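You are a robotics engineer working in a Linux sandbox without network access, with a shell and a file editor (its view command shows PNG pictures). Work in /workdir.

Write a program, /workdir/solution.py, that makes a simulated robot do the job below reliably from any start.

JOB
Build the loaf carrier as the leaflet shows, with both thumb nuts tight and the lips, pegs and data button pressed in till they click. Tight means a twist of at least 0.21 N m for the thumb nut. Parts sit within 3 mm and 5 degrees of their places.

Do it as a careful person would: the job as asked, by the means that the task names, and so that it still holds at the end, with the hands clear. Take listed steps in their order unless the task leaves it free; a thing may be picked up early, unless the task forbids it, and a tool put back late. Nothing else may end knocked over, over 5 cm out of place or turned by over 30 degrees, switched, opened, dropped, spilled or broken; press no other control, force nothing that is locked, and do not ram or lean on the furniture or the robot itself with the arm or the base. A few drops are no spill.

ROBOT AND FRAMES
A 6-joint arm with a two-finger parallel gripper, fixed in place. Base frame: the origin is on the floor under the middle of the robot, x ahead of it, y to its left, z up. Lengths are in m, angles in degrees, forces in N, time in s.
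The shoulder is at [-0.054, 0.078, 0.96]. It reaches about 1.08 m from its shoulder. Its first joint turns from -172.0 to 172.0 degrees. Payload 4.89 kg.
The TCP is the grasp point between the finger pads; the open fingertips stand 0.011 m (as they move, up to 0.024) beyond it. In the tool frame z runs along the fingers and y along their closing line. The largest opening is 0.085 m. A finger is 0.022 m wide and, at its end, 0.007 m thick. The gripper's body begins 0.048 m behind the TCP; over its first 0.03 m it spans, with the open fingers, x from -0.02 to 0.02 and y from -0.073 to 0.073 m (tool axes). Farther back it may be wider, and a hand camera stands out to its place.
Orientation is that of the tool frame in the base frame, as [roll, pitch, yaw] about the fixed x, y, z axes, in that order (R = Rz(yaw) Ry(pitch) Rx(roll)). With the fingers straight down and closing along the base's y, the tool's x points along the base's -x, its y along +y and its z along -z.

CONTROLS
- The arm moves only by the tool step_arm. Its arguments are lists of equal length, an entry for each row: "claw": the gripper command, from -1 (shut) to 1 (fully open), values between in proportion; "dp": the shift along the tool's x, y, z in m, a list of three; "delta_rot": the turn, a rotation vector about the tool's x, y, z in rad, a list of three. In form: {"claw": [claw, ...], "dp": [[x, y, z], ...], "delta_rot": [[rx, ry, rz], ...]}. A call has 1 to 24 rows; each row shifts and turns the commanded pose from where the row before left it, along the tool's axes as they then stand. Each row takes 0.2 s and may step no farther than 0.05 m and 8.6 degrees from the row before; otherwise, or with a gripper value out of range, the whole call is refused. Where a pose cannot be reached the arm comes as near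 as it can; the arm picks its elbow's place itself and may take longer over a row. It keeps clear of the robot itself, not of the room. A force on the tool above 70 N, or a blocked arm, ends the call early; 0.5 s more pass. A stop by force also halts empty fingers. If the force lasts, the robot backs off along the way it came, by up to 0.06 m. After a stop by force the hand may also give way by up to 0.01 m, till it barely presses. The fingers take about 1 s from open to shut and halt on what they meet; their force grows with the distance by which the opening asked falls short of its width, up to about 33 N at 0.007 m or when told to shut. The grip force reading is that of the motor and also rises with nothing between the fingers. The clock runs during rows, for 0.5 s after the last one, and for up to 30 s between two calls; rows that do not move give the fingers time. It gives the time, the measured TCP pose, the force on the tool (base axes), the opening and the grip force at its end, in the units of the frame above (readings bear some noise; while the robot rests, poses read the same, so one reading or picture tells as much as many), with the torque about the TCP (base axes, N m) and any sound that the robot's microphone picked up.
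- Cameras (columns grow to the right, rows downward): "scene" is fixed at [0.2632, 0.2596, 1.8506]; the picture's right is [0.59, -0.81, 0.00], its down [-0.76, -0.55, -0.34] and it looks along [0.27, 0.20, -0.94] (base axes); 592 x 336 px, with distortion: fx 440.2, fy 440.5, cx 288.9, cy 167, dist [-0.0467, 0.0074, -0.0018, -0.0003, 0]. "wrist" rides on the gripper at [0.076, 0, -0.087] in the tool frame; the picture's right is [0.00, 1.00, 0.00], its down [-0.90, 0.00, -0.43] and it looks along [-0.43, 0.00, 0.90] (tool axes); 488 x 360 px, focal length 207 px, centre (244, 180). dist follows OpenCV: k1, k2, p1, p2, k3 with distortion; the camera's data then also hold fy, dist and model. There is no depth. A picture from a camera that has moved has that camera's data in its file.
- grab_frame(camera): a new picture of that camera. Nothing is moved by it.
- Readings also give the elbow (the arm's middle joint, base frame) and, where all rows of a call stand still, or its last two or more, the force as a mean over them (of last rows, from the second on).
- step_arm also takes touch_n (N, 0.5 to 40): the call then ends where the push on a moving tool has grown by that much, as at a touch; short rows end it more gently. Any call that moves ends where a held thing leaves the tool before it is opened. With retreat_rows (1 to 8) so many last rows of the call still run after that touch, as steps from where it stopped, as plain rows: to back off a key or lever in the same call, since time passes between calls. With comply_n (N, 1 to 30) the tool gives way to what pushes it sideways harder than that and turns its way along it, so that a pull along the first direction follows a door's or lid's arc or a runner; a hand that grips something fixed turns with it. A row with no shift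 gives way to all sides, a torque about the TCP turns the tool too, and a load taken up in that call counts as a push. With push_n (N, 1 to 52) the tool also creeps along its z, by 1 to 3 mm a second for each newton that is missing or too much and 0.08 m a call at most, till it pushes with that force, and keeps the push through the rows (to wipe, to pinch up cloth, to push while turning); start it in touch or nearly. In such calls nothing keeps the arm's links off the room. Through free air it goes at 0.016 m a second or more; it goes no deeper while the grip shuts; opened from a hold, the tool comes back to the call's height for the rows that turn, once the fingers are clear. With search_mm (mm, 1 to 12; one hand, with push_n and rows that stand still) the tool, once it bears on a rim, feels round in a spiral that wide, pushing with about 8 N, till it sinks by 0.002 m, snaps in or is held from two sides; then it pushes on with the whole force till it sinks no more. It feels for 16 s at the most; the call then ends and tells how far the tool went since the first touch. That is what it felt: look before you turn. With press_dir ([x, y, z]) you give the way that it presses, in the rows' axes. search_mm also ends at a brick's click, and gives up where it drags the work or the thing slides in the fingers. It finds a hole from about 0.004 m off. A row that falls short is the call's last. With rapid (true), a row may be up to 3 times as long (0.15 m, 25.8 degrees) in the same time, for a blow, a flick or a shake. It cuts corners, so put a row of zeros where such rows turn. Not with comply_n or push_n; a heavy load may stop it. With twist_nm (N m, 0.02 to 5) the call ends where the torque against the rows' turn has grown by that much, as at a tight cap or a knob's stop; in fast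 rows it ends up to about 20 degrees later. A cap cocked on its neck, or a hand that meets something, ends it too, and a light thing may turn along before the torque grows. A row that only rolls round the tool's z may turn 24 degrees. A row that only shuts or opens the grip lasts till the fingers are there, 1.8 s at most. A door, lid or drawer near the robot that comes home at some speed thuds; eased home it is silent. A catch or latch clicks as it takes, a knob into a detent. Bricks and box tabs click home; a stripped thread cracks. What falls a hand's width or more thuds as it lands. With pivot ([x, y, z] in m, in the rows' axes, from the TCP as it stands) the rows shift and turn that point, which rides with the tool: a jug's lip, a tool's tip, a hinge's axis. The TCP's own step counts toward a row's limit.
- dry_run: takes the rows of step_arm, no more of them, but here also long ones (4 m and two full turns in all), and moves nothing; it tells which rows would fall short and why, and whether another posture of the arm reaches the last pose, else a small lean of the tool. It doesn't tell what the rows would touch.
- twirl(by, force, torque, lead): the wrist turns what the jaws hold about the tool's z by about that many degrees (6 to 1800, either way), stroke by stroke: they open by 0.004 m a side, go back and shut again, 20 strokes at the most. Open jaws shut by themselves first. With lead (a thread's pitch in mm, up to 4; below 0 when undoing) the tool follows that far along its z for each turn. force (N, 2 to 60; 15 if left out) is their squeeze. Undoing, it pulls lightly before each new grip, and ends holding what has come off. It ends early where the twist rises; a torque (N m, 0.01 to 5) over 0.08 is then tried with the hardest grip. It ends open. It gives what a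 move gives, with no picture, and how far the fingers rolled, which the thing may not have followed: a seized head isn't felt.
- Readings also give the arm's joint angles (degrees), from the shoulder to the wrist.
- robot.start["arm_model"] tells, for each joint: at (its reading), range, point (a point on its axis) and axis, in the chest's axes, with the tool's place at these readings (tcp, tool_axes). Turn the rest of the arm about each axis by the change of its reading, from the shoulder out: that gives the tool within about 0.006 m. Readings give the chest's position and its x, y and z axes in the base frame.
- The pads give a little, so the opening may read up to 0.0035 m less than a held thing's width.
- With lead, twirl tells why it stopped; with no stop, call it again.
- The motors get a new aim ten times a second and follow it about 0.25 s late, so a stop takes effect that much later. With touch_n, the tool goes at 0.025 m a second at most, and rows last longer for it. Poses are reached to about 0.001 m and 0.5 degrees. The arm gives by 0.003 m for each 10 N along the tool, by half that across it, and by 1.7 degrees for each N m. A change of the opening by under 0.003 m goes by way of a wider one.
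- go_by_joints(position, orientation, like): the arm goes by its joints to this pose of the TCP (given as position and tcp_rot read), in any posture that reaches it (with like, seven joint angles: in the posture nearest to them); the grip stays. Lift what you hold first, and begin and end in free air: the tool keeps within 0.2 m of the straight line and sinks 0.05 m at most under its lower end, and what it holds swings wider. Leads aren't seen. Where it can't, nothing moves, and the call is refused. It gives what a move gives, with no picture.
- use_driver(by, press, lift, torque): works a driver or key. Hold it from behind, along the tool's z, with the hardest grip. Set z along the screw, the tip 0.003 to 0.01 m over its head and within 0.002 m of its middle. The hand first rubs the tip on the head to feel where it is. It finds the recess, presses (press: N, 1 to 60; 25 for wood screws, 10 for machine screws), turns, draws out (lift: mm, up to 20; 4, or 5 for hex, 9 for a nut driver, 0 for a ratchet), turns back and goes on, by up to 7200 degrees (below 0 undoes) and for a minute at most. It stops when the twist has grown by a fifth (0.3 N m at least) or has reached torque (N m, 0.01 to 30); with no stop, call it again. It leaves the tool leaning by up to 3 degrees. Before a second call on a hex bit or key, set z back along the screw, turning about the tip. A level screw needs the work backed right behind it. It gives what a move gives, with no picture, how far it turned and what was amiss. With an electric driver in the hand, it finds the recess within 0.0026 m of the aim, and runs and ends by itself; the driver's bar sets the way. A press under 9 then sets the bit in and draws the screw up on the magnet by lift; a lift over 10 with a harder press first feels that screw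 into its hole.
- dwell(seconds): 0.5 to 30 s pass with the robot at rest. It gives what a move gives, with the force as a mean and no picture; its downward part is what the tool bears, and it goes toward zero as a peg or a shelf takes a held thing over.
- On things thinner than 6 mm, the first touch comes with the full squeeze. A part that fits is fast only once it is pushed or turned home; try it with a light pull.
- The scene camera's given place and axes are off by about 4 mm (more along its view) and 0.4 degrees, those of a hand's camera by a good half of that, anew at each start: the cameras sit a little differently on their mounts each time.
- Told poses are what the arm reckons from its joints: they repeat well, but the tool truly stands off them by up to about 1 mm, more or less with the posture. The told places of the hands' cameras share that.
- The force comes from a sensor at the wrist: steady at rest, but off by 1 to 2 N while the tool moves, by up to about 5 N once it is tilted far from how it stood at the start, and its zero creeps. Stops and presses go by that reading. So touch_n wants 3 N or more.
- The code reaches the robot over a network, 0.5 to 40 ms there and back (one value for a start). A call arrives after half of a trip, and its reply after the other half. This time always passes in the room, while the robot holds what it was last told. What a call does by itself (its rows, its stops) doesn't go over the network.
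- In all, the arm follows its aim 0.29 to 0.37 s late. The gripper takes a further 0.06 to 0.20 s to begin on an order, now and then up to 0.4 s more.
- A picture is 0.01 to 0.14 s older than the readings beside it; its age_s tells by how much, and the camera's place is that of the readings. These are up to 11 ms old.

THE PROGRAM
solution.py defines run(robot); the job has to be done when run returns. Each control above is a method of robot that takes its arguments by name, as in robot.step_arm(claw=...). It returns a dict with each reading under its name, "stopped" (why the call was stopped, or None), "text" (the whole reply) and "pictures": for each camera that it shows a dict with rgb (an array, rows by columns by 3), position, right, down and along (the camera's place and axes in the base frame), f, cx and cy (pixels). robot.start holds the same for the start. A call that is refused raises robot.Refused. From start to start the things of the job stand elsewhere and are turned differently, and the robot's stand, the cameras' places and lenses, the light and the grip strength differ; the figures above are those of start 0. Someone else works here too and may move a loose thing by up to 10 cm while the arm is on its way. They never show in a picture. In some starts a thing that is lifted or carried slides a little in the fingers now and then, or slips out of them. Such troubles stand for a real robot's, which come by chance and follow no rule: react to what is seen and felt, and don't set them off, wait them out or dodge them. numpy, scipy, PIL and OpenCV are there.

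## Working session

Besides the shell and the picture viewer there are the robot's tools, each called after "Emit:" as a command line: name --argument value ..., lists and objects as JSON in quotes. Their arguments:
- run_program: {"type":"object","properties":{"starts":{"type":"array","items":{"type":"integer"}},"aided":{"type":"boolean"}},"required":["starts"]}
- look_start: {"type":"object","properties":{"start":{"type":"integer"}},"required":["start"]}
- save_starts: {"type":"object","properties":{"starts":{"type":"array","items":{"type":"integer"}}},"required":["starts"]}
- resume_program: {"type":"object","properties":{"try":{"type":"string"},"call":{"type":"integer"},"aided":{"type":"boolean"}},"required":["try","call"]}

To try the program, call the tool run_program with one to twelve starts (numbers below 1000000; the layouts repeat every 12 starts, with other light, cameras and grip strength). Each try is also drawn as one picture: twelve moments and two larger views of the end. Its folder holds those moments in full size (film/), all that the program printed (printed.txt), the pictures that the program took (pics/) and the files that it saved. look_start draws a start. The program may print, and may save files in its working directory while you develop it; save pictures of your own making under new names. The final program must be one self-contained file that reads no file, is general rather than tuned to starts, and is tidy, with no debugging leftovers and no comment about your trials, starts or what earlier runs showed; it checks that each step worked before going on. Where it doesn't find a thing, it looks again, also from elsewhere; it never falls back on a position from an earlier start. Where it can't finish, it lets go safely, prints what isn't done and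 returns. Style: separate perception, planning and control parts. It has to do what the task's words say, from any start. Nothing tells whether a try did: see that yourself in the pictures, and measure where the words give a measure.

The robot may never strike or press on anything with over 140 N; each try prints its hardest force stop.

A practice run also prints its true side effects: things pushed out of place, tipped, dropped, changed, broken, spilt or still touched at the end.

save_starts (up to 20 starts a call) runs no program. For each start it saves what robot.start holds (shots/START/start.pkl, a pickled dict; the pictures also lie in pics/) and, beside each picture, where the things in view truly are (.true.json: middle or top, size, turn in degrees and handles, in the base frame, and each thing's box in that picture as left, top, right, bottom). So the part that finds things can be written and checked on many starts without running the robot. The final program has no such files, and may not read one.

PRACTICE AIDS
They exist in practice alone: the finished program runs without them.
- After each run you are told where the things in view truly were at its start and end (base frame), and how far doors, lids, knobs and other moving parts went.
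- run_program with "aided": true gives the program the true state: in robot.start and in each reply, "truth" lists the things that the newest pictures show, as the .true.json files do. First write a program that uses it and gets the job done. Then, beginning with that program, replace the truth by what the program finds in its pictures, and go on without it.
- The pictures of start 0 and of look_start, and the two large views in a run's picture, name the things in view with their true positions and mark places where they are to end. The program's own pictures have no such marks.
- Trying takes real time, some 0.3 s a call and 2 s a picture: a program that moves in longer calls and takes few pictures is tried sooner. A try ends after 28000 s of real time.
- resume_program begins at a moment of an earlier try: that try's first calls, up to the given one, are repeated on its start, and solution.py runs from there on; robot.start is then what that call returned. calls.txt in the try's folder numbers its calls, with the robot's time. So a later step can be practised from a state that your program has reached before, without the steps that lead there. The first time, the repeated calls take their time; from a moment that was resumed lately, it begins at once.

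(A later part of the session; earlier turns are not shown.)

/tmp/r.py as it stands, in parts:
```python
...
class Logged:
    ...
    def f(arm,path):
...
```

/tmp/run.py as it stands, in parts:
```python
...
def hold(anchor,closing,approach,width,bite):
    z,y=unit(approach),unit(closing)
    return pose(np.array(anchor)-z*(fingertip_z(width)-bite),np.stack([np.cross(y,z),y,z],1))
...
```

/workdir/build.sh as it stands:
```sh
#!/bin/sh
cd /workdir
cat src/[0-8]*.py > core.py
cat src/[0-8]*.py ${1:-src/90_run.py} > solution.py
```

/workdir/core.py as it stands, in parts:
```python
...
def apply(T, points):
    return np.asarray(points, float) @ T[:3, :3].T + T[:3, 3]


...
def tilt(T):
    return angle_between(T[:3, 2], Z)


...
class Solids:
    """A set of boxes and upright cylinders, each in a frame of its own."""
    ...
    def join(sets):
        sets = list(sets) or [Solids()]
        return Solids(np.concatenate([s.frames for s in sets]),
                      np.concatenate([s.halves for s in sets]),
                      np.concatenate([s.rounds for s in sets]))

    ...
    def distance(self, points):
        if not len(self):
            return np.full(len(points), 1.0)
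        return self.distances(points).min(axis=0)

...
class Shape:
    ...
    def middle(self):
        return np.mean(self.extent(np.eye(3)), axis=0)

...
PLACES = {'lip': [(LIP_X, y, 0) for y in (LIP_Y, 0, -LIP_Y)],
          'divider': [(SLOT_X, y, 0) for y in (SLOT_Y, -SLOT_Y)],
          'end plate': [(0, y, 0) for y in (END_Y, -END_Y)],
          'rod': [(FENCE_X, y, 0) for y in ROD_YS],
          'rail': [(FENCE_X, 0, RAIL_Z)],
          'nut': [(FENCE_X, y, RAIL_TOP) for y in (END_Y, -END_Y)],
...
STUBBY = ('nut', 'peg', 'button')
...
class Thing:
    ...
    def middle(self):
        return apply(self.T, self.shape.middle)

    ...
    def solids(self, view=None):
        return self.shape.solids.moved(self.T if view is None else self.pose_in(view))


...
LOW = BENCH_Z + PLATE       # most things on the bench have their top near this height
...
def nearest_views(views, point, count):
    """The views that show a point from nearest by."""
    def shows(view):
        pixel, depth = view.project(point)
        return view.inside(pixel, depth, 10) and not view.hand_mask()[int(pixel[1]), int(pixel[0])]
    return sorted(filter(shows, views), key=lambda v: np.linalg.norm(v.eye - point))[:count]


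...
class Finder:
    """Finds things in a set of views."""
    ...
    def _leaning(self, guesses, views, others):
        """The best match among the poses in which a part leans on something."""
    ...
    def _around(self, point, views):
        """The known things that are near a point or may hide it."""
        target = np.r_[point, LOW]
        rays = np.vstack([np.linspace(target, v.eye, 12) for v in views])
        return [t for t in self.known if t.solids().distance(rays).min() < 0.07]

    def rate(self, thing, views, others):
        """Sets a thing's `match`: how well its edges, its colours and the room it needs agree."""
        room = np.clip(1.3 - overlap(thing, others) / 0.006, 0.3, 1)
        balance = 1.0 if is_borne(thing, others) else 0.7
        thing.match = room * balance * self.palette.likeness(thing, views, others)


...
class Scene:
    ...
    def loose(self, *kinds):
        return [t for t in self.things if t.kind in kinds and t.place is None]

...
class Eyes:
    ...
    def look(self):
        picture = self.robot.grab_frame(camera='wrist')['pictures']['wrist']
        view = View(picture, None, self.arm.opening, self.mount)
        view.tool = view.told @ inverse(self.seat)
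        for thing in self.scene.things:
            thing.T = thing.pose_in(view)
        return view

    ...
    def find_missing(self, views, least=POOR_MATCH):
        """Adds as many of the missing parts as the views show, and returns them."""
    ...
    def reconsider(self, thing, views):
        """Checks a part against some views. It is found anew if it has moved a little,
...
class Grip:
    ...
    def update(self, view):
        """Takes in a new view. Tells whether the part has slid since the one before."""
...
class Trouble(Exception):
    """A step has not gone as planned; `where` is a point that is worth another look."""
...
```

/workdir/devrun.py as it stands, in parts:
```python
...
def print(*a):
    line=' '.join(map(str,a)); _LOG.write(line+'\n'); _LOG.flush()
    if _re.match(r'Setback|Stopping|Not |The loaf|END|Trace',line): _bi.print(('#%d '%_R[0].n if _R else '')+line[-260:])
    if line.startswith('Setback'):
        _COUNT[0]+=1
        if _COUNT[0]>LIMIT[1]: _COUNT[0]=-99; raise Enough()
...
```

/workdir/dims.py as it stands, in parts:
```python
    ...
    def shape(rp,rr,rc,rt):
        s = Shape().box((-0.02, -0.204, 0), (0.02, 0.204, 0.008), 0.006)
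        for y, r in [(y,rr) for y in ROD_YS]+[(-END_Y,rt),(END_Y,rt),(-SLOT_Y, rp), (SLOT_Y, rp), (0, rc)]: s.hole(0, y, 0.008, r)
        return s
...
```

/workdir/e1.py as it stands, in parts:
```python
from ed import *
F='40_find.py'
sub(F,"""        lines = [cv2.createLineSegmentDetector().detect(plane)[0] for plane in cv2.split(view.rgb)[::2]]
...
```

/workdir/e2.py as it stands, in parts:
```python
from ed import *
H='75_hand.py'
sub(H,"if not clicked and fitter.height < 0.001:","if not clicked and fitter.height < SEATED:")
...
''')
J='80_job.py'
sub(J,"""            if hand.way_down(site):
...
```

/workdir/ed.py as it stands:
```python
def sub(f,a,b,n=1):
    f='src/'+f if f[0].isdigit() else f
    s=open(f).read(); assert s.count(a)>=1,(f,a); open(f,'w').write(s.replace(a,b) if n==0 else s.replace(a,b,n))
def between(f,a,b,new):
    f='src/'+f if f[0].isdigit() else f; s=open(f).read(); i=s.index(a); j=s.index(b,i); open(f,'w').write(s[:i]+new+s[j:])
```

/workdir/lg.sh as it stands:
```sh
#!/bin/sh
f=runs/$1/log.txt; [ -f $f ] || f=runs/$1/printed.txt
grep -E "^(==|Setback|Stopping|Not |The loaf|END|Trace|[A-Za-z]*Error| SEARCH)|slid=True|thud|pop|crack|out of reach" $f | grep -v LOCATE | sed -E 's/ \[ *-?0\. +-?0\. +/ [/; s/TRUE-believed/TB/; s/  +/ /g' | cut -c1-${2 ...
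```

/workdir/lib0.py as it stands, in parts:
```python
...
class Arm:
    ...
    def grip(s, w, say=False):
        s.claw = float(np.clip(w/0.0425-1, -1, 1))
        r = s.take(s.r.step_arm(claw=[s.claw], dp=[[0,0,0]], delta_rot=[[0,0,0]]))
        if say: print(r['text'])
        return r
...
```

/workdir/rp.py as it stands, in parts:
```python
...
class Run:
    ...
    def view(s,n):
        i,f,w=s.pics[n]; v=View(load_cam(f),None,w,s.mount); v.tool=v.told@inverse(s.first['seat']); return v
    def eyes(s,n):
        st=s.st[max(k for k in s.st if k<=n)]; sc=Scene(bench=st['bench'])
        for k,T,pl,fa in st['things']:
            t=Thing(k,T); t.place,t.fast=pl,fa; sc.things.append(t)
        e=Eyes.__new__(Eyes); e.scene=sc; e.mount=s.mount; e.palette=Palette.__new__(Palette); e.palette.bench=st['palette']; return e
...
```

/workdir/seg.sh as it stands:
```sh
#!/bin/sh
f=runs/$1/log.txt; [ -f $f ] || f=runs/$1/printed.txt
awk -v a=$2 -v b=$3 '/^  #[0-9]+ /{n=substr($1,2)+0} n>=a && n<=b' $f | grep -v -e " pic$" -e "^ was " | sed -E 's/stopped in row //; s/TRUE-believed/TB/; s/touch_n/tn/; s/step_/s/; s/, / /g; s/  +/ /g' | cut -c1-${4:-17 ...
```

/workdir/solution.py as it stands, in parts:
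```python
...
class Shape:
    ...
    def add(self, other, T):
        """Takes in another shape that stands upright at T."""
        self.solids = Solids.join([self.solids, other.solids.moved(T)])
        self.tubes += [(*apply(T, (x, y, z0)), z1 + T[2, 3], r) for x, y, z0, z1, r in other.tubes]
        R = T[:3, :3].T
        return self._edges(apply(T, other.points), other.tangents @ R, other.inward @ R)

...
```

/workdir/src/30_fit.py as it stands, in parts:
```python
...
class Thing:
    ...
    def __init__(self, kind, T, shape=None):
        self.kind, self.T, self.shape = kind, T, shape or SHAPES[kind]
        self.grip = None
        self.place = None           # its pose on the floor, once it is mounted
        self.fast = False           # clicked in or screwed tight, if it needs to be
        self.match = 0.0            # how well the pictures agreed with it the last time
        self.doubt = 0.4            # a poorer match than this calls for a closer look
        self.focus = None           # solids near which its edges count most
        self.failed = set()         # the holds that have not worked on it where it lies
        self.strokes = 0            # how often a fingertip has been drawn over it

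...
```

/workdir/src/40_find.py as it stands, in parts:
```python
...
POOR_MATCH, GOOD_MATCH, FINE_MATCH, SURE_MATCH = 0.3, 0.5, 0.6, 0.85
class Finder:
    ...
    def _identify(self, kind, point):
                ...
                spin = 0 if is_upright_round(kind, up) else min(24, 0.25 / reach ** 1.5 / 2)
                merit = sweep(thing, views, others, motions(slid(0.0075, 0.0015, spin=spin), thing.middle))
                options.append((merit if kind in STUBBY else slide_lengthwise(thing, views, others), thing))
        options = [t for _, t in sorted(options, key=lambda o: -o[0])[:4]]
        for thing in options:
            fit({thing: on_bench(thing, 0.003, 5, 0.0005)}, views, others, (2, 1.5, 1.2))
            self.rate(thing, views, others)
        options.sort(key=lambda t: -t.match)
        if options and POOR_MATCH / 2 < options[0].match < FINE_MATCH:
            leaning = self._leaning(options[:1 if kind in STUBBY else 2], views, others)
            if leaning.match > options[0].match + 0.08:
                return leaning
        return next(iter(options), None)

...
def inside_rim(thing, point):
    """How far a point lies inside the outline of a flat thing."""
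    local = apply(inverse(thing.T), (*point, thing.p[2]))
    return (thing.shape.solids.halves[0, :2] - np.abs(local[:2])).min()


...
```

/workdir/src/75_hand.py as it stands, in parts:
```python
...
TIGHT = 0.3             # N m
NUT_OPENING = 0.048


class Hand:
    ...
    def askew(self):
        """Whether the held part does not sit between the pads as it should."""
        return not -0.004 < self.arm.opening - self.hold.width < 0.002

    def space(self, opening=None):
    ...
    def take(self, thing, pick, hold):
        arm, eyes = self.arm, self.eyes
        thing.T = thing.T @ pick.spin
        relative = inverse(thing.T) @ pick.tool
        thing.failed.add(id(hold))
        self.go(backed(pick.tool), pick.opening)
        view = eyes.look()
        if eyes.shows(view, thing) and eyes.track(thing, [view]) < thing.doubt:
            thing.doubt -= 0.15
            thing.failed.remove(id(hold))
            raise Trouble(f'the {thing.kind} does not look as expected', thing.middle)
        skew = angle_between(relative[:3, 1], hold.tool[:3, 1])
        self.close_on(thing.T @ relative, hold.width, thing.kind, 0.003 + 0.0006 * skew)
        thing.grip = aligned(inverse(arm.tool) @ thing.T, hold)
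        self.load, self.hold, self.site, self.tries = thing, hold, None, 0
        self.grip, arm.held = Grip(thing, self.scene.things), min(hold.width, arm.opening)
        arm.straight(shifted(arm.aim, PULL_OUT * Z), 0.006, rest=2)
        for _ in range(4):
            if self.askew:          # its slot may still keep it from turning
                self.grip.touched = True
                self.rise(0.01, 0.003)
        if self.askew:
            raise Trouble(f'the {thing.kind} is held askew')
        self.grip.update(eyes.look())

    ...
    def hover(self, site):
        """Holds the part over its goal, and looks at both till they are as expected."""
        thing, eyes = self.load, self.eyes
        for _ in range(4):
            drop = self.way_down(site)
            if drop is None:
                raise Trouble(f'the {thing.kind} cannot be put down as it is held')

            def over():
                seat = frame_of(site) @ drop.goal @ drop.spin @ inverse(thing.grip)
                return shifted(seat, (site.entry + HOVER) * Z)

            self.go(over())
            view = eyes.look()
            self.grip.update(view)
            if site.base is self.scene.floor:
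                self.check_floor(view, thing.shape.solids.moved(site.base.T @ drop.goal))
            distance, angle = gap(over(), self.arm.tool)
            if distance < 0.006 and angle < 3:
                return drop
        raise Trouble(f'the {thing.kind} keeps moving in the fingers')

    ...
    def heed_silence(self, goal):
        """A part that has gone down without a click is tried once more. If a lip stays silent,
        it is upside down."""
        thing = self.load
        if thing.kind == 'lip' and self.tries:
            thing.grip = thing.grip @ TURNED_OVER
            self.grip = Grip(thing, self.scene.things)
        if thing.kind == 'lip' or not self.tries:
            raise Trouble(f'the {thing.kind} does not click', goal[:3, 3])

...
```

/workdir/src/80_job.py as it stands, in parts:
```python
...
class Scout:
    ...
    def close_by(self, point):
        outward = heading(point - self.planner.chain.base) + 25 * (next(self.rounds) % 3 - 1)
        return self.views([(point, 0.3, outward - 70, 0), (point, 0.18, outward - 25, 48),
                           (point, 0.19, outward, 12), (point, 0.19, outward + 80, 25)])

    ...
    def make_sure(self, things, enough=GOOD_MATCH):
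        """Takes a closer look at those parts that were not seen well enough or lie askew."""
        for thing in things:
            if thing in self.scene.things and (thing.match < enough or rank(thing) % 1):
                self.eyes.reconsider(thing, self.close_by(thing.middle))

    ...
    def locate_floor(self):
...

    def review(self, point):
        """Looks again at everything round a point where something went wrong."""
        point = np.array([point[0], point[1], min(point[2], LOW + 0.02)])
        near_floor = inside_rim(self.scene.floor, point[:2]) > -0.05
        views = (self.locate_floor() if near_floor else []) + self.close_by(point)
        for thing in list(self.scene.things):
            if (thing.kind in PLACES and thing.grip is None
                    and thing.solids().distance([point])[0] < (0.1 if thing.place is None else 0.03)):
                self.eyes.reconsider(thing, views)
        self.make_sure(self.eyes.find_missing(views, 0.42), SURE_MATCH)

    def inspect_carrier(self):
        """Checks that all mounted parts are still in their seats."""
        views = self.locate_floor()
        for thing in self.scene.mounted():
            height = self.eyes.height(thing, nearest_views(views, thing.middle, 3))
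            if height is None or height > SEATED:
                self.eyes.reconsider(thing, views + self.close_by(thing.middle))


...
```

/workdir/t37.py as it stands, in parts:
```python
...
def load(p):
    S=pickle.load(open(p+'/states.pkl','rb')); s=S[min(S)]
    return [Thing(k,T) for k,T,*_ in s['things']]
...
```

```bash
cd /workdir; cat > t50.py <<'EOF'
from rp import *
import time
for name in sorted(os.path.basename(p) for p in glob.glob(sys.argv[1])):
    R=Run(name); n0=min(R.st); e=R.eyes(n0); sc=e.scene; V=[R.view(n) for n in R.pics if n<=n0]
    for t in sc.loose(*STUBBY):
        others=[x for x in sc.things if x is not t]; f=Finder(e.palette,V,others)
        views=nearest_views(V,np.r_[t.middle[:2],LOW],5); ar=f._around(t.middle[:2],views); f.rate(t,views,ar)
        near=Solids.join(x.solids() for x in others).distance(apply(t.T,t.shape.skin)).min()
        if t.match<0.74 and (t.kind=='nut' or near<0.01):
            t0=time.time(); l=f._leaning([t],views,ar)
            print(name,t.kind,(t.middle*1000).round(),'tilt %.0f m%.2f near %.0f'%(tilt(t.T),t.match,near*1000),'-> tilt %.0f m%.2f'%(tilt(l.T),l.match),'%.0fs'%(time.time()-t0),flush=True)
EOF
python t50.py 'runs/031_*' > /tmp/a.txt & python t50.py 'runs/02[13]_*' > /tmp/b.txt; wait; cat /tmp/a.txt /tmp/b.txt
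```

```text
031_start204 nut [729. 138. 749.] tilt 0 m0.73 near 14 -> tilt 0 m0.73 2s
031_start204 nut [419. 415. 750.] tilt 0 m0.71 near 0 -> tilt 2 m0.73 1s
031_start206 nut [622. -20. 749.] tilt 0 m0.70 near 1 -> tilt 5 m0.69 2s
031_start207 nut [447.  50. 749.] tilt 0 m0.70 near 27 -> tilt 1 m0.69 2s
031_start209 peg [426.  70. 758.] tilt 0 m0.73 near 3 -> tilt 2 m0.75 2s
031_start210 nut [554. -17. 749.] tilt 0 m0.60 near -1 -> tilt 36 m0.81 2s
031_start211 nut [657. 135. 749.] tilt 0 m0.64 near 7 -> tilt 2 m0.65 2s
031_start211 nut [716.  60. 749.] tilt 0 m0.64 near 0 -> tilt 4 m0.68 2s
031_start212 nut [450.   9. 750.] tilt 180 m0.69 near 23 -> tilt 180 m0.68 2s
031_start213 nut [ 624. -120.  749.] tilt 0 m0.70 near 1 -> tilt 0 m0.70 2s
031_start213 peg [ 370. -284.  750.] tilt 90 m0.72 near 2 -> tilt 90 m0.73 2s
031_start214 peg [554. 173. 758.] tilt 0 m0.72 near 2 -> tilt 1 m0.73 2s
031_start214 nut [362. 291. 751.] tilt 19 m0.73 near 1 -> tilt 20 m0.73 1s
021_start14 nut [624. -19. 749.] tilt 0 m0.71 near 1 -> tilt 1 m0.72 2s
021_start14 peg [423.  80. 758.] tilt 0 m0.74 near 7 -> tilt 1 m0.74 2s
021_start20 nut [526. 334. 765.] tilt 0 m0.71 near -0 -> tilt 4 m0.72 2s
021_start20 nut [450.   9. 750.] tilt 180 m0.63 near 24 -> tilt 179 m0.63 2s
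021_start21 nut [ 626. -122.  749.] tilt 0 m0.67 near 1 -> tilt 0 m0.67 2s
021_start21 peg [ 372. -285.  750.] tilt 90 m0.71 near 2 -> tilt 90 m0.72 2s
023_start12 nut [730. 139. 749.] tilt 0 m0.69 near 14 -> tilt 2 m0.70 3s
023_start12 nut [419. 415. 749.] tilt 0 m0.68 near 0 -> tilt 2 m0.71 1s
023_start18 nut [554. -15. 751.] tilt 35 m0.71 near 1 -> tilt 35 m0.71 1s
023_start19 nut [716.  59. 749.] tilt 0 m0.73 near 0 -> tilt 2 m0.73 2s
023_start19 nut [657. 134. 749.] tilt 0 m0.68 near 7 -> tilt 0 m0.68 2s
023_start22 peg [554. 174. 758.] tilt 0 m0.67 near 2 -> tilt 0 m0.66 2s
023_start22 nut [362. 292. 750.] tilt 19 m0.67 near 1 -> tilt 20 m0.69 1s
```

```bash
cd /workdir; ./seg.sh 023_start12 426 446 180 | cut -c1-180; ./seg.sh 031_start213 86 104 180 | grep -v "^ #"
```

```text
 floor 0.72 floor [643.2 432.3 756.5] [ 0. -0. 3.7] m0.00 TB [ 0.8 -0.3 -0. ] yaw -86.0 tilt 0
 height -0.6 peg [685. 499.1 880.5] [ 0. -0. 3.7] m0.68 TB [ -76. -301.1 -133. ] yaw 140.0 tilt 0
== t1073 #426 CARRY peg [608.2 197.5 747.3] [-0. -0. 0.] m0.68 -> floor cost 0.6 lean 7 open 36
 #427 t1079 s23 [608. 190.9 809.1] [179.9 -7.0 90.1] F[0.0 0.4 0.7] T[-0.03 -0.01 0.02] w36.0 
 track peg [608.9 195. 747.3] [ -0. 0. -90.] m0.43 TRUE none
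 #429 t1080 s1 [608.8 190.2 809.2] [179.9 -7.0 90.1] F[0.2 0.3 0.6] T[-0.02 0.03 0.03] w36.0 
 #430 t1082 s7 tn=8 [609.5 194.4 775. ] [179.9 -7.0 90.1] F[-0.1 0.3 0.5] T[-0.02 -0.03 0.02] w36.0 
 #431 t1083 s1 [609.6 194.3 774.9] [-179.8 -7.4 90.1] F[0.5 0.3 0.5] T[-0.03 0.06 0.03] w19.7 
 #432 t1085 s6 [609.4 194.3 793. ] [-179.8 -7.4 90.1] F[0.4 0.5 -0.4] T[-0.04 0.05 0.03] w19.7 
 hand slid=False peg(hand) [-1.9 -0. 27.6] [-180. 7.4 180. ] m0.60 TRUE none
 #434 t1091 s22 [694.8 371.8 935.1] [179.7 -7.5 -161.4] F[0.5 0.0 0.9] T[0.01 0.05 0.02] w19.7 
 hand slid=False peg(hand) [-1.7 -0.1 27.7] [-180. 7.4 180. ] m0.17 TRUE none
 floor 0.76 floor [643.2 432.2 756.5] [ 0. -0. 3.7] m0.00 TB [ 0.8 -0.2 0. ] yaw -86.0 tilt 0
 #436 t1092 s4 tn=7 [694.9 371.7 920.2] [179.7 -7.5 -161.4] F[0.5 0.3 0.8] T[-0.02 0.06 0.04] w19.7 
 #437 t1094 s2 [694.8 371.7 920.3] [179.7 -7.5 -161.4] F[0.5 0.4 0.5] T[-0.04 0.06 0.03] w19.7 
 #438 t1095 s2 [694.7 371.8 920.3] [-179.8 -7.3 -161.5] F[0.5 0.7 0.4] T[-0.09 0.06 0.04] w19.7 
 lined [ 0.2 0.1 -0.1] 0.28
 #439 t1097 s9 tn=7 [695.2 371.4 913.4] [-179.8 -7.3 -161.5] F[1.0 0.6 0.5] T[-0.06 0.03 0.04] w19.7 7: touch 
 left 5.2
 #440 t1099 s8 tn=20 [695.2 371.7 908.8] [-179.8 -7.3 -161.5] F[-2.2 -1.3 18.8] T[-0.04 0.29 0.01] w19.7 heard=snap
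 left 0.6
 #441 t1101 s1 [695.3 371.8 908.8] [-179.8 -7.4 -161.5] F[0.6 0.2 0.9] T[-0.01 0.06 0.02] w27.9 
 #442 t1102 s6 [699.9 373.5 944.2] [-179.8 -7.4 -161.5] F[0.6 0.3 0.6] T[-0.02 0.06 0.01] w27.9 
 floor 0.74 floor [643.3 432. 756.5] [ 0. -0. 3.7] m0.00 TB [0.7 0. 0. ] yaw -86.0 tilt 0
 height -1.8 peg [693.3 371.1 880.5] [ 0. -0. 3.7] m0.68 TRUE none
== t1102 #443 INSPECT_CARRIER
== t1102 #443 LOCATE_FLOOR
 #444 t1105 s7 [709.2 436.2 982.4] [179.9 -5.9 -176.1] F[0.5 0.1 0.2] T[0.0 0.06 0.01] w85.3 
 #446 t1108 s9 [637.2 311. 944.3] [-180.0 18.8 -175.9] F[0.2 0.1 0.5] T[0.02 0.08 -0.01] w85.3 
 floor 0.85 floor [580.3 120.1 756.4] [ 0. -0. 0.2] m0.00 TB [ 0.7 -0.1 0.1] yaw -90.0 tilt 0
 height 0.0 lip [523.3 120. 756.4] [ 0. -0. 0.2] m0.70 TB [ 0.7 -1. 0.6] yaw 90.0 tilt 0
== t176 #86 CARRY peg [ 380.4 -283.6 749.6] [ -0.2 -90. 0. ] m0.72 -> rod rack cost 7.7 lean 70 open 36
 track peg [ 380.4 -284.2 749.6] [179.3 -90. 179.9] m0.68 TRUE none
 hand slid=False peg(hand) [-18.5 0. 26.4] [-180. 69.8 -180. ] m0.50 TRUE none
 hand slid=False peg(hand) [-18.6 0. 26.4] [-180. 69.8 -180. ] m0.73 TRUE none
 lined [-0. 0.6 -0.1] 0.21
 left -0.0
 track peg [ 490.4 -278.6 755.9] [ 0. 0. -60.] m0.78 TRUE none
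== t231 #102 CARRY divider [439.6 430.3 755.9] [-0. -0. -0.2] m0.76 -> floor cost 0.1 lean 0 open 26
```

```bash
cd /workdir; python - <<'EOF'
from ed import *
sub('40_find.py','if options and POOR_MATCH / 2 < options[0].match < FINE_MATCH:','if options and POOR_MATCH / 2 < options[0].match < (SURE_MATCH if kind in STUBBY else FINE_MATCH):')
sub('30_fit.py','self.doubt = 0.4            # a poorer match than this calls for a closer look',"self.doubt = 0.5 if kind == 'nut' else 0.4      # a poorer match calls for a closer look")
sub('75_hand.py','''        return not -0.004 < self.arm.opening - self.hold.width < 0.002
''','''        return (not -0.004 < self.arm.opening - self.hold.width < 0.002
                or (self.load.kind == 'nut' and self.load.match < SQUARE_MATCH))
''')
sub('75_hand.py','''NUT_OPENING = 0.048
''','''NUT_OPENING = 0.048
SQUARE_MATCH = 0.45     # a held nut that matches worse than this is tilted between the pads
''')
sub('75_hand.py','''        if self.askew:
            raise Trouble(f'the {thing.kind} is held askew')
        self.grip.update(eyes.look())
''','''        self.look_at_load()

    def look_at_load(self):
        view = self.eyes.look()
        self.grip.update(view)
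        if self.askew:
            raise Trouble(f'the {self.load.kind} is held askew')
        return view
''')
sub('75_hand.py','''            view = eyes.look()
            self.grip.update(view)
            if site.base''','''            view = self.look_at_load()
            if site.base''')
sub('75_hand.py','''        thing, eyes = self.load, self.eyes
        for _ in range(4):
            drop =''','''        thing = self.load
        for _ in range(4):
            drop =''')
between('80_job.py','    def review(self, point):','    def inspect_carrier','''    def review(self, point):
        """Looks again at everything round and below a point where something went wrong."""
        below = np.array([point[0], point[1], min(point[2], LOW + 0.02)])
        near_floor = inside_rim(self.scene.floor, point[:2]) > -0.05
        views = (self.locate_floor() if near_floor else []) + self.close_by(below)
        for thing in list(self.scene.things):
            distance = thing.solids().distance(np.linspace(point, below, 12)).min()
            if thing.kind in PLACES and thing.grip is None and distance < (0.1 if thing.place is None else 0.03):
                self.eyes.reconsider(thing, views)
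        self.make_sure(self.eyes.find_missing(views, 0.42), SURE_MATCH)

''')
EOF
for s in 204 205 207 208 211 215; do echo "--- $s"; ./lg.sh 031_start$s 150 | grep -B2 -A4 "Setback" | cut -c1-150; done
```

```text
--- 204
== t77 #35 CARRY lip [519.7 298.1 740. ] [-15.5] m0.88 -> floor cost 0.6 lean 0 open 24
Setback: the lip does not look as expected.
== t99 #37 REVIEW [521. 298. 748.]
== t114 #45 CARRY lip [542.9 239.8 739.8] [-0. -1.5 -2.4] m0.91 -> floor cost 0.3 lean 0 open 30
== t142 #61 CARRY lip [398.5 694.5 740. ] [3.2] m0.86 -> floor cost 0.2 lean 0 open 30
== t166 #77 CARRY lip [485.8 655.1 740. ] [-88.2] m0.88 -> floor cost 1.7 lean 0 open 30
--- 205
== t76 #36 CARRY lip [621.8 501.9 739.4] [2.6] m0.82 -> floor cost 0.2 lean 0 open 30
Setback: the lip is not between the fingers.
== t102 #43 REVIEW [621. 502. 767.]
== t117 #51 CARRY lip [631.8 578.9 738.6] [ 0. -1. 0.9] m0.91 -> floor cost 0.3 lean 0 open 30
== t145 #67 CARRY lip [849.8 216.7 739.6] [-7.5] m0.88 -> floor cost 2.9 lean 15 open 24
== t170 #83 CARRY lip [882.3 588.5 739.2] [6.] m0.88 -> bench cost 9.1 lean 35 open 46
--- 207
== t147 #69 CARRY lip [813.9 224.5 739.6] [-1.2] m0.87 -> floor cost 1.4 lean 0 open 24
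 #77 t161 step_17 [659.5 229.8 816.4] [179.8, 0.0, -88.7] F[0.7, 0.1, 0.0] T[-0.03, 0.1, -0.01] w0.0 stopped in row 17: the held thing left the tool; 
Setback: a part has slipped in the fingers.
== t162 #78 REVIEW [660. 230. 816.]
== t220 #108 CARRY button [587.8 209.1 751.7] [179.3 90. 174.5] m0.77 -> bench cost 5.6 lean 70 open 40
 #116 t242 step_23 [840.6 18.3 874.2] [179.9, -20.3, 89.9] F[0.4, -0.3, 2.5] T[-0.07, 0.05, 0.03] w0.0 stopped in row 19: the held thing left the tool
Setback: a part has slipped in the fingers.
== t244 #117 REVIEW [841. 18. 874.]
== t272 #133 CARRY lip [616.2 232.1 746.7] [ -5.7 -90. 176.2] m0.81 -> bench cost 5.2 lean 90 open 26
== t308 #151 CARRY lip [ 633.6 -155.9 788. ] [ 90. -0. 139.] m0.68 -> bench cost 10.4 lean 45 open 30
 hand slid=True lip(hand) [-18.1 0.2 56. ] [-135.9 0. 89.9] m0.69 TB [-3.2 3.3 0.5] yaw 135.0 tilt 1
--- 208
== t338 #169 CARRY end plate [759.4 760.5 744. ] [0.3] m0.00 -> plate rack cost 4.8 lean 55 open 32
 hand slid=True end plate(hand) [15.8 -0. 79.8] [180. -53.4 180. ] m0.80 TB [ 0.2 -1.5 -1.1] yaw -90.0 tilt 0
Setback: the end plate is not seen as it was put.
== t366 #186 REVIEW [609. 719. 814.]
== t381 #194 CARRY end plate [607.7 719.5 755.9] [-0.3] m0.85 -> floor cost 0.4 lean 7 open 32
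== t417 #212 CARRY rod [715.7 -27.4 756. ] [-0.2] m0.69 -> floor cost 0.0 lean 0 open 28
== t445 #228 CARRY rod [715.8 30.5 756. ] [-0.2] m0.55 -> floor cost 0.0 lean 0 open 28
== t472 #244 CARRY rod [716.1 88. 756. ] [-0.2] m0.61 -> floor cost 0.0 lean 0 open 28
Setback: a part has slipped in the fingers.
== t489 #253 REVIEW [772. 330. 897.]
Setback: the rod has been put down unsteadily.
== t531 #272 REVIEW [945. 79. 838.]
== t541 #280 CARRY rod [775.6 -27.4 756. ] [-0.2] m0.65 -> floor cost 0.0 lean 0 open 28
== t569 #295 CARRY rod [775.6 30.7 756. ] [-0.2] m0.61 -> floor cost 0.0 lean 0 open 28
== t595 #311 CARRY rod [775.6 88.5 756. ] [-0.2] m0.65 -> floor cost 0.1 lean 0 open 28
--- 211
== t158 #84 CARRY nut [657.2 135.1 739.6] [-0.4] m0.64 -> bench cost 3.2 lean 0 open 48
 #92 t174 step_21 [830. 77.9 797.3] [180.0, 0.2, -179.9] F[0.1, -0.1, 0.7] T[0.01, 0.0, 0.02] w0.0 stopped in row 21: the held thing left the tool; th
Setback: a part has slipped in the fingers.
== t176 #93 REVIEW [830. 78. 797.]
== t205 #109 CARRY divider [490.5 680.1 755.9] [-0.1] m0.75 -> floor cost 0.1 lean 0 open 26
Setback: a part has slipped in the fingers.
== t223 #118 REVIEW [549. 546. 903.]
== t268 #141 CARRY divider [490.7 760.4 756. ] [0.5] m0.73 -> floor cost 0.1 lean 0 open 26
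 hand slid=True divider(hand) [75.] [ 180. 0.4 -180. ] m0.79 TB [-1. -0.2 0.8] yaw -90.0 tilt 0
== t296 #159 CARRY divider [472.4 654.3 761.9] [101.3 7.1 -29.1] m0.78 -> plate rack cost 8.2 lean 55 open 85
--
 hand slid=True nut(hand) [ 0.2 -0. 33.5] [-180. -8.9 -180. ] m0.65 TB [-103.2 472.8 125.2] yaw 133.0 tilt 0
 #406 t878 step_24 [784. 79.1 878.1] [-178.7, 9.4, -177.3] F[-1.5, 0.3, 3.9] T[-0.06, -0.11, 0.03] w0.0 stopped in row 21: the held thing left the too
Setback: a part has slipped in the fingers.
== t880 #407 REVIEW [784. 79. 878.]
== t909 #424 CARRY nut [902.1 20.5 739.2] [-5.2] m0.76 -> floor cost 0.0 lean 0 open 48
== t933 #439 TIGHTEN nut [696.2 179.4 880.6] [0.1] m0.74
== t1113 #453 CARRY button [770.9 342.7 747.4] [-0.] m0.86 -> floor cost 0.6 lean 7 open 40
--- 215
== t560 #318 TIGHTEN nut [681.7 566.2 880.5] [-0.3] m0.62
== t744 #332 CARRY nut [782.3 118.4 740. ] [-0.] m0.74 -> floor cost 0.0 lean 0 open 48
Setback: the nut does not look as expected.
== t749 #334 REVIEW [782. 118. 749.]
== t779 #350 CARRY nut [781.4 66.5 739.5] [1.3] m0.73 -> floor cost 0.0 lean 0 open 48
== t805 #365 TIGHTEN nut [678.8 174.4 880.5] [-0.4] m0.71
== t986 #379 CARRY button [380.9 -43.3 747.3] [0.] m0.83 -> floor cost 0.4 lean 7 open 40
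```

```bash
cd /workdir; ./build.sh; cat src/00_head.py; awk 'length>110 {print FILENAME": "FNR": "length}' src/*.py; python - <<'EOF'
import ast,re,collections
src=open('solution.py').read(); tree=ast.parse(src)
names=set()
for n in ast.walk(tree):
    if isinstance(n,(ast.FunctionDef,ast.ClassDef)): names.add(n.name)
    if isinstance(n,ast.Name) and isinstance(n.ctx,ast.Store): names.add(n.id)
    if isinstance(n,ast.Attribute) and isinstance(n.ctx,ast.Store): names.add(n.attr)
    if isinstance(n,(ast.Import,ast.ImportFrom)): names|={a.asname or a.name for a in n.names}
print('used once:',[n for n in sorted(names) if len(re.findall(r'\b'+re.escape(n)+r'\b',src))<2])
# unused locals / args
for f in ast.walk(tree):
    if isinstance(f,ast.FunctionDef):
        st={n.id for n in ast.walk(f) if isinstance(n,ast.Name) and isinstance(n.ctx,ast.Store)}|{a.arg for a in f.args.args}
        ld={n.id for n in ast.walk(f) if isinstance(n,ast.Name) and isinstance(n.ctx,ast.Load)}
        if st-ld-{'_','self'}: print(f.name,st-ld-{'_','self'})
EOF
wc solution.py
```

```text
"""Builds the loaf carrier."""

import copy
import itertools
from collections import namedtuple
from functools import cached_property, lru_cache

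import cv2
import numpy as np
from scipy import ndimage
from scipy.spatial import cKDTree
from scipy.spatial.transform import Rotation

src/40_find.py: 134: 111
src/80_job.py: 105: 113
used once: []
  3351  19032 158615 solution.py
```

```bash
cd /workdir; cat src/30_fit.py; sed -n 1,79p src/40_find.py
```

```text
# ======================================================================
# Perception, part 1: pictures and the fitting of shapes to them
# ======================================================================

class Thing:
    """A thing in the room. While it is held, `grip` is its pose in the tool frame."""

    def __init__(self, kind, T, shape=None):
        self.kind, self.T, self.shape = kind, T, shape or SHAPES[kind]
        self.grip = None
        self.place = None           # its pose on the floor, once it is mounted
        self.fast = False           # clicked in or screwed tight, if it needs to be
        self.match = 0.0            # how well the pictures agreed with it the last time
        self.doubt = 0.5 if kind == 'nut' else 0.4      # a poorer match calls for a closer look
        self.focus = None           # solids near which its edges count most
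        self.failed = set()         # the holds that have not worked on it where it lies
        self.strokes = 0            # how often a fingertip has been drawn over it

    @property
    def p(self):
        return self.T[:3, 3]

    @property
    def middle(self):
        return apply(self.T, self.shape.middle)

    def pose_in(self, view):
        return self.T if self.grip is None else view.tool @ self.grip

    def solids(self, view=None):
        return self.shape.solids.moved(self.T if view is None else self.pose_in(view))


class Mount:
    """How the hand's camera truly sits, relative to its told pose."""

    def __init__(self):
        self.error = np.eye(4)


class View:
    """One picture of the hand's camera with the tool's pose and opening."""

    def __init__(self, picture, tool, opening, mount):
        axes = np.stack([picture[k] for k in ('right', 'down', 'along')], 1)
        self.told = pose(picture['position'], Rotation.from_matrix(axes).as_matrix())
        self.tool, self.opening, self.mount = tool, round(float(opening), 4), mount
        self.f, self.centre = picture['f'], np.array([picture['cx'], picture['cy']]) - PIXEL_ORIGIN
        self.rgb = np.ascontiguousarray(picture['rgb'][:, :, :3])
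        self.size = np.array(self.rgb.shape[1::-1])
        self._slopes = self._hand = self.colours = None

    @property
    def camera(self):
        return self.told @ self.mount.error

    @property
    def eye(self):
        return self.camera[:3, 3]

    def project(self, points):
        """Pixel coordinates and depth."""
        q = apply(inverse(self.camera), points)
        depth = np.maximum(q[..., 2], 1e-3)
        return self.centre + self.f * q[..., :2] / depth[..., None], q[..., 2]

    def rays(self, pixels):
        xy = (np.asarray(pixels, float) - self.centre) / self.f
        return np.concatenate([xy, np.ones_like(xy[..., :1])], -1) @ self.camera[:3, :3].T

    def on_level(self, pixels, z):
        d = self.rays(pixels)
        return self.eye + d * ((z - self.eye[2]) / np.minimum(d[..., 2], -1e-3))[..., None]

    def inside(self, pixels, depth, border=4):
        return (depth > 0.02) & ((pixels > border) & (pixels < self.size - 1 - border)).all(axis=-1)

    def hand(self, with_palm=True):
        """The hand's solids in the base frame."""
        return Solids.join([finger_solids(self.opening)] + [PALM] * with_palm).moved(self.tool)

    def hand_mask(self):
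        """The pixels that the hand covers, with a rim."""
        if self._hand is None:
            self._hand = self.cover(self.hand().grown(0.002))
        return self._hand

    def cover(self, solids):
        """The pixels that some solids cover."""
        mask = np.zeros(self.rgb.shape[:2], np.uint8)
        a = np.arange(12) * np.pi / 6
        ring = np.stack([np.cos(a), np.sin(a)], 1)
        drum = np.array([(x, y, z) for x, y in ring for z in (-1, 1)])
        cube = np.array(list(itertools.product((-1, 1), repeat=3)))
        to_camera = inverse(self.camera)
        for T, half, is_round in zip(solids.frames, solids.halves, solids.rounds):
            q = apply(to_camera @ T, half * (drum if is_round else cube))
            front, behind = q[q[:, 2] > 0.01], q[q[:, 2] <= 0.01, None]
            if len(front):
                cut = front + (behind - front) * (front[:, 2:] - 0.01) / (front - behind)[..., 2:]
                q = np.vstack([front, cut.reshape(-1, 3)])
                pixels = self.centre + self.f * q[:, :2] / q[:, 2:]
                cv2.fillConvexPoly(mask, cv2.convexHull(np.round(pixels * 4).astype(np.int32)), 1,
                                   shift=2)
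        return mask > 0

    def slopes(self, pixels, normals):
        """The colour's slope across and along edges with the given normals."""
        if self._slopes is None:
            image = self.rgb.astype(np.float32)
            self._slopes = [ndimage.gaussian_filter(image, (0.8, 0.8, 0), order=order)
                            for order in ((0, 1, 0), (1, 0, 0))]
        gx, gy = (sample(g, pixels, cv2.INTER_CUBIC) for g in self._slopes)
        nx, ny = normals[..., :1], normals[..., 1:]
        return gx * nx + gy * ny, gy * nx - gx * ny


PIXEL_ORIGIN = 0.5


def sample(image, pixels, method=cv2.INTER_LINEAR):
    shape = pixels.shape[:-1]
    flat = pixels.reshape(-1, 2).astype(np.float32)
    count = len(flat)
    flat = np.concatenate([flat, np.zeros((-count % 256 or (0 if count else 256), 2), np.float32)])
    out = cv2.remap(image, flat.reshape(-1, 256, 2), None, method)
    return out.reshape((-1,) + image.shape[2:])[:count].reshape(shape + image.shape[2:])


class Edges:
    """The edge points of one thing that one view should show."""

    def __init__(self, thing, view, others):
        self.thing, self.view = thing, view
        T, eye = thing.pose_in(view), view.eye
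        local, tangents, inward = thing.shape.outline(apply(inverse(T), eye))
        points = apply(T, local)
        pixels, depth = view.project(points)
        keep = np.flatnonzero(view.inside(pixels, depth))
        if len(keep) and thing.shape is not PADS:
            nearer = points[keep] + 0.0012 * unit(eye - points[keep])
            blockers = [thing.solids(view).grown(-0.0002)]
            blockers += [o.solids(view).grown(0.0003) for o in others if o is not thing]
            blockers.append(view.hand(with_palm=thing.grip is None).grown(0.0012))
            keep = keep[~Solids.join(blockers).hide(eye, nearer)]
        points, pixels = points[keep], pixels[keep]
        along = view.project(points + 1e-4 * tangents[keep] @ T[:3, :3].T)[0] - pixels
        self.normals = unit(along)[:, ::-1] * (1, -1)
        into = view.project(points + 1e-4 * inward[keep] @ T[:3, :3].T)[0] - pixels
        self.dark_side = np.sign((into * self.normals).sum(axis=1)) * inward[keep].any(axis=1)
        self.local, self.pixels = local[keep], pixels
        self.weight = self._distinctness(pixels)
        if thing.focus is not None:
            self.weight *= 3 / (1 + (np.maximum(thing.focus.distance(points), 0) / 0.035) ** 2)
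        if thing.grip is not None and thing.shape is not PADS:
            self.weight *= 0.4 + 1.6 * self.normals[:, 1] ** 2      # a slide moves the cross edges

    def _distinctness(self, pixels):
        """Edges with a parallel one close beside them blur together and count little."""
        weight = np.ones(len(pixels))
        if len(pixels) > 1:
            i, j = cKDTree(pixels).query_pairs(5.0, output_type='ndarray').T
            across = np.abs(((pixels[i] - pixels[j]) * self.normals[i]).sum(axis=1))
            parallel = np.abs((self.normals[i] * self.normals[j]).sum(axis=1)) > 0.97
            close = parallel & (across > 0.5) & (across < 2.8)
            close &= (self.dark_side[i] == 0) | (self.dark_side[j] == 0)
            weight[i[close]] = weight[j[close]] = 0.15
        return weight

    def __len__(self):
        return len(self.local)

    def strength(self, pixels):
        """Edge strength at pixels (..., point, 2), zero where the edge runs another way."""
        across, along = self.view.slopes(pixels, self.normals)
        size = np.sqrt((across ** 2).mean(axis=-1))
        wrong = self.dark_side * across.mean(axis=-1) > 0
        return np.where(wrong | (np.sqrt((along ** 2).mean(axis=-1)) > 0.9 * size), 0, size)

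    def scores(self, poses):
        """For each pose of the thing, how many of the points lie on edges of the picture."""
        points = self.local @ poses[:, :3, :3].transpose(0, 2, 1) + poses[:, None, :3, 3]
        s = self.strength(self.view.project(points)[0])
        return (np.maximum(s - 0.8, 0) / (s + 2.5)) @ self.weight

    def match(self, radius):
        """Looks along each normal for the picture's edge."""
        pixels = self.view.project(apply(self.thing.pose_in(self.view), self.local))[0]
        steps = np.arange(-radius - 0.5, radius + 0.51, 0.5)
        s = self.strength(pixels + steps[:, None, None] * self.normals)
        peak = (s[1:-1] >= s[:-2]) & (s[1:-1] > s[2:]) & (s[1:-1] > 1.5)
        merit = peak * np.sqrt(s[1:-1]) * np.exp(-(steps[1:-1, None] / radius) ** 2)
        k, n = merit.argmax(axis=0) + 1, np.arange(len(self))
        a, b, c = s[k - 1, n], s[k, n], s[k + 1, n]
        offset = steps[k] + 0.25 * np.clip((a - c) / np.minimum(a - 2 * b + c, -1e-6), -1, 1)
        self.target = pixels + offset[:, None] * self.normals
        self.found = merit.max(axis=0) > 0
        self.trust = self.found * self.weight * np.minimum(b / 8, 1) ** 2
        self.offset = offset

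    def equations(self):
        """Residuals (pixels) and their slopes by the thing's pose and by the camera's."""
        view, T = self.view, self.thing.pose_in(self.view)
        points = apply(T, self.local)
        q = apply(inverse(view.camera), points)
        xy = q[:, :2] / q[:, 2:]
        residual = ((view.centre + view.f * xy - self.target) * self.normals).sum(axis=1)
        d = np.column_stack([self.normals, -(self.normals * xy).sum(axis=1)]) * view.f / q[:, 2:]
        d_local = d @ view.camera[:3, :3].T @ T[:3, :3]
        return (residual, np.hstack([d_local, np.cross(self.local, d_local)]),
                -np.hstack([d, np.cross(q, d)]))


def nudged(T, step):
    return T @ pose(step[:3], Rotation.from_rotvec(step[3:]).as_matrix())


def difference(T0, T):
    D = inverse(T0) @ T
    return np.r_[D[:3, 3], Rotation.from_matrix(D[:3, :3]).as_rotvec()]


def freedom(shift, angle, axes=None, pivot=(0, 0, 0)):
    """Prior information on a pose: how far (m, degrees) it may move along and about
    some axes through a pivot, both given in the thing's own frame."""
    sigma = np.r_[np.broadcast_to(shift, 3), np.radians(np.broadcast_to(angle, 3))]
    A = np.eye(3) if axes is None else np.asarray(axes).T
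    to_axes = np.block([[A, -A @ np.cross(np.eye(3), pivot)], [np.zeros((3, 3)), A]])
    scaled = to_axes / np.maximum(sigma, 1e-6)[:, None]
    return scaled.T @ scaled


def on_bench(thing, shift=0.02, spin=20.0, rise=0.0, tilt=0.0):
    """Prior for a thing that can slide and spin on a level surface."""
    return freedom((shift, shift, rise), (tilt, tilt, spin), axes=thing.T[:3, :3].T,
                   pivot=apply(inverse(thing.T), thing.middle))


EDGE_NOISE = 0.8        # pixels; generous, as neighbouring points err alike


def fit(priors, views, others=(), radii=(5, 3, 2, 1.5), mount=None):
    """Moves the things in `priors` till their edges lie on those in the views.
    With `mount` the camera's seat is fitted too."""
    things = list(priors)
    slot = {t: slice(6 * i, 6 * i + 6) for i, t in enumerate(things)}
    n = 6 * len(things) + 6
    seat = slice(n - 6, n)
    state = lambda t: t.T if t.grip is None else t.grip
    first = {t: state(t) for t in things}
    everything = list(dict.fromkeys([*others, *things]))
    for round_, radius in enumerate(radii):
        if round_ % 2 == 0:
            edges = [Edges(t, v, everything) for v in views for t in things]
            edges = [e for e in edges if len(e)]
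        for e in edges:
            e.match(radius)
        for _ in range(3):
            H, g = np.zeros((n, n)), np.zeros(n)
            for t in things:
                H[slot[t], slot[t]] = priors[t]
                g[slot[t]] = priors[t] @ difference(first[t], state(t))
            H[seat, seat] = freedom(0.003, 0.4) if mount else np.eye(6)
            if mount:
                g[seat] = H[seat, seat] @ difference(np.eye(4), mount.error)
            for e in edges:
                residual, by_thing, by_camera = e.equations()
                w = e.trust / (1 + (residual / (0.3 * radius)) ** 2) / EDGE_NOISE ** 2
                J = np.hstack([by_thing, by_camera * bool(mount)])
                index = np.r_[slot[e.thing], seat]
                H[np.ix_(index, index)] += J.T @ (w[:, None] * J)
                g[index] += J.T @ (w * residual)
            step = -np.linalg.solve(H, g)
            for t in things:
                if t.grip is None:
                    t.T = nudged(t.T, step[slot[t]])
                else:
                    t.grip = nudged(t.grip, step[slot[t]])
            if mount:
                mount.error = nudged(mount.error, step[seat])


def grid(*spans):
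    """All combinations of offsets, from (reach, step) for each of the six coordinates."""
    ticks = [np.arange(-round(reach / step), round(reach / step) + 1) * step if reach else [0.0]
             for reach, step in spans]
    return np.array(list(itertools.product(*ticks)))


def motions(offsets, pivot):
    """Rigid motions about a pivot, from rows of shifts (m) and rotation vectors (degrees)."""
    M = np.tile(np.eye(4), (len(offsets), 1, 1))
    M[:, :3, :3] = Rotation.from_rotvec(np.radians(offsets[:, 3:])).as_matrix()
    M[:, :3, 3] = pivot + offsets[:, :3] - M[:, :3, :3] @ pivot
    return M


def scores(thing, views, others, moves):
    """How many of a thing's edge points lie on edges after each of some moves (given in the
    tool frame if it is held), and how many points there are."""
    total, count = np.zeros(len(moves)), 0.0
    for view in views:
        edges = Edges(thing, view, others)
        if len(edges):
            poses = moves @ thing.T if thing.grip is None else view.tool @ moves @ thing.grip
            total += np.concatenate([edges.scores(part) for part in
                                     np.array_split(poses, len(poses) * len(edges) // 200000 + 1)])
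            count += edges.weight.sum()
    return total, max(count, 1.0)


def sweep(thing, views, others, moves, penalty=0.0):
    """Makes the best of some moves. Returns the share of the points that then lie on edges."""
    total, count = scores(thing, views, others, moves)
    best = np.argmax(total - penalty)
    if thing.grip is None:
        thing.T = moves[best] @ thing.T
    else:
        thing.grip = moves[best] @ thing.grip
    return total[best] / count


# ======================================================================
# Perception, part 2: finding things by their colours and outlines
# ======================================================================

UNKNOWN, GREEN, LIGHT, GREY, DARK, RED, YELLOW, BLUE, OTHER, EXPLAINED = range(10)
COLOURS = {'floor': [LIGHT], 'rail': [LIGHT, BLUE], 'rod rack': [GREY], 'leaflet': [LIGHT],
           'plate rack': [GREY], 'rest': [GREY, DARK], 'lip': [LIGHT],
           'divider': [BLUE], 'end plate': [LIGHT], 'rod': [GREY, DARK, LIGHT, OTHER],
           'nut': [DARK], 'peg': [RED], 'button': [YELLOW]}

# Spots that tell which way up a part lies: (spot, a point beside it, normal, whether they differ).
MARKS = {'lip': [((x, y, z), (x, 0.7 * y, z), unit((x, 0, z - 0.008)), x == 0) for y in (-PIN_Y, PIN_Y)
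                 for x, z in ((0, 0), (0, 0.016), (-0.007, 0.008), (0.007, 0.008))],
         'nut': [mark for x in (-0.006, 0.006) for mark in
                 (((x, 0, 0), (2.1 * x, 0, NUT_BOSS), -Z, True),
                  ((1.2 * x, 0, NUT_HEIGHT), (2 * x, 0, NUT_HEIGHT), Z, False))]}


def shades(view):
    """Red over green, blue over green, and green itself, all as logarithms."""
    red, green, blue = cv2.split(np.log(cv2.GaussianBlur(view.rgb.astype(np.float32), (0, 0), 0.8) + 4))
    return np.dstack([red - green, blue - green, green])


class Palette:
    """Names the colours of pixels, taking the bench's green as the reference."""

    def __init__(self, views):
        values = np.vstack([shades(v)[~v.hand_mask()][::7] for v in views])
        self.bench = np.median(values[(values[:, 0] < -0.08) & (values[:, 1] < -0.04)], axis=0)

    def of(self, view):
        if view.colours is None:
            red, blue, light = np.moveaxis(shades(view) - self.bench, 2, 0)
            neutral = np.hypot(red - 0.27, blue - 0.13) < 0.15
            view.colours = np.select(
                [view.hand_mask(), np.hypot(red, blue) < 0.13, neutral & (light > 0.16),
                 neutral & (light > -0.38), neutral, (blue < -0.3) & (red > 0.2), red > 0.6,
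                 blue > 0.3], [UNKNOWN, GREEN, LIGHT, GREY, DARK, YELLOW, RED, BLUE],
                OTHER).astype(np.uint8)
        return view.colours

    def at(self, view, points, blockers):
        """The colours at some points; UNKNOWN for those that are hidden."""
        pixels, depth = view.project(points)
        keep = view.inside(pixels, depth)
        keep[keep] = ~blockers.hide(view.eye, points[keep])
        found = np.full(len(points), UNKNOWN)
        found[keep] = self.of(view)[tuple(np.round(pixels[keep]).astype(int).T[::-1])]
        return found

    def agreement(self, thing, views, others):
        """How well the colours on a thing are the ones that it should have, from 0 to 1."""
        blockers = Solids.join(o.solids() for o in others if o is not thing)
        skin = apply(thing.T, thing.shape.skin[::len(thing.shape.skin) // 400 + 1])
        own, colours = thing.solids(), COLOURS[thing.kind]
        in_shade = (own.distance(skin + 0.002 * Z) < 0.001) & (LIGHT in colours)
        right = shown = 0
        for view in views:
            facing_eye = ~own.grown(-0.0005).hide(view.eye, skin)
            found = self.at(view, (skin + 0.15 * (thing.middle - skin))[facing_eye], blockers)
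            right += (np.isin(found, colours) | (in_shade[facing_eye] & (found == GREY))).sum()
            shown += (found != UNKNOWN).sum()
        wrong = seen = 0
        for view, (*pair, normal, differ) in itertools.product(views, MARKS.get(thing.kind, ())):
            pair = apply(thing.T, pair)
            if (angle_between(thing.T[:3, :3] @ normal, view.eye - pair[0]) < 50
                    and self.at(view, pair, blockers).all()):
                a, b = np.log(sample(view.rgb, view.project(pair)[0]) + 4.0)
                seen += 1
                wrong += (np.abs(a - b).max() > 0.25) != differ
        return min(right / max(shown, 15) / 0.7, 1) * (1 - 0.4 * wrong / (seen + 1))

    def likeness(self, thing, views, others):
        """How well a thing's edges and colours agree with the views, from 0 to 1."""
        return sweep(thing, views, others, STAY) * self.agreement(thing, views, others)


LOW = BENCH_Z + PLATE       # most things on the bench have their top near this height
```

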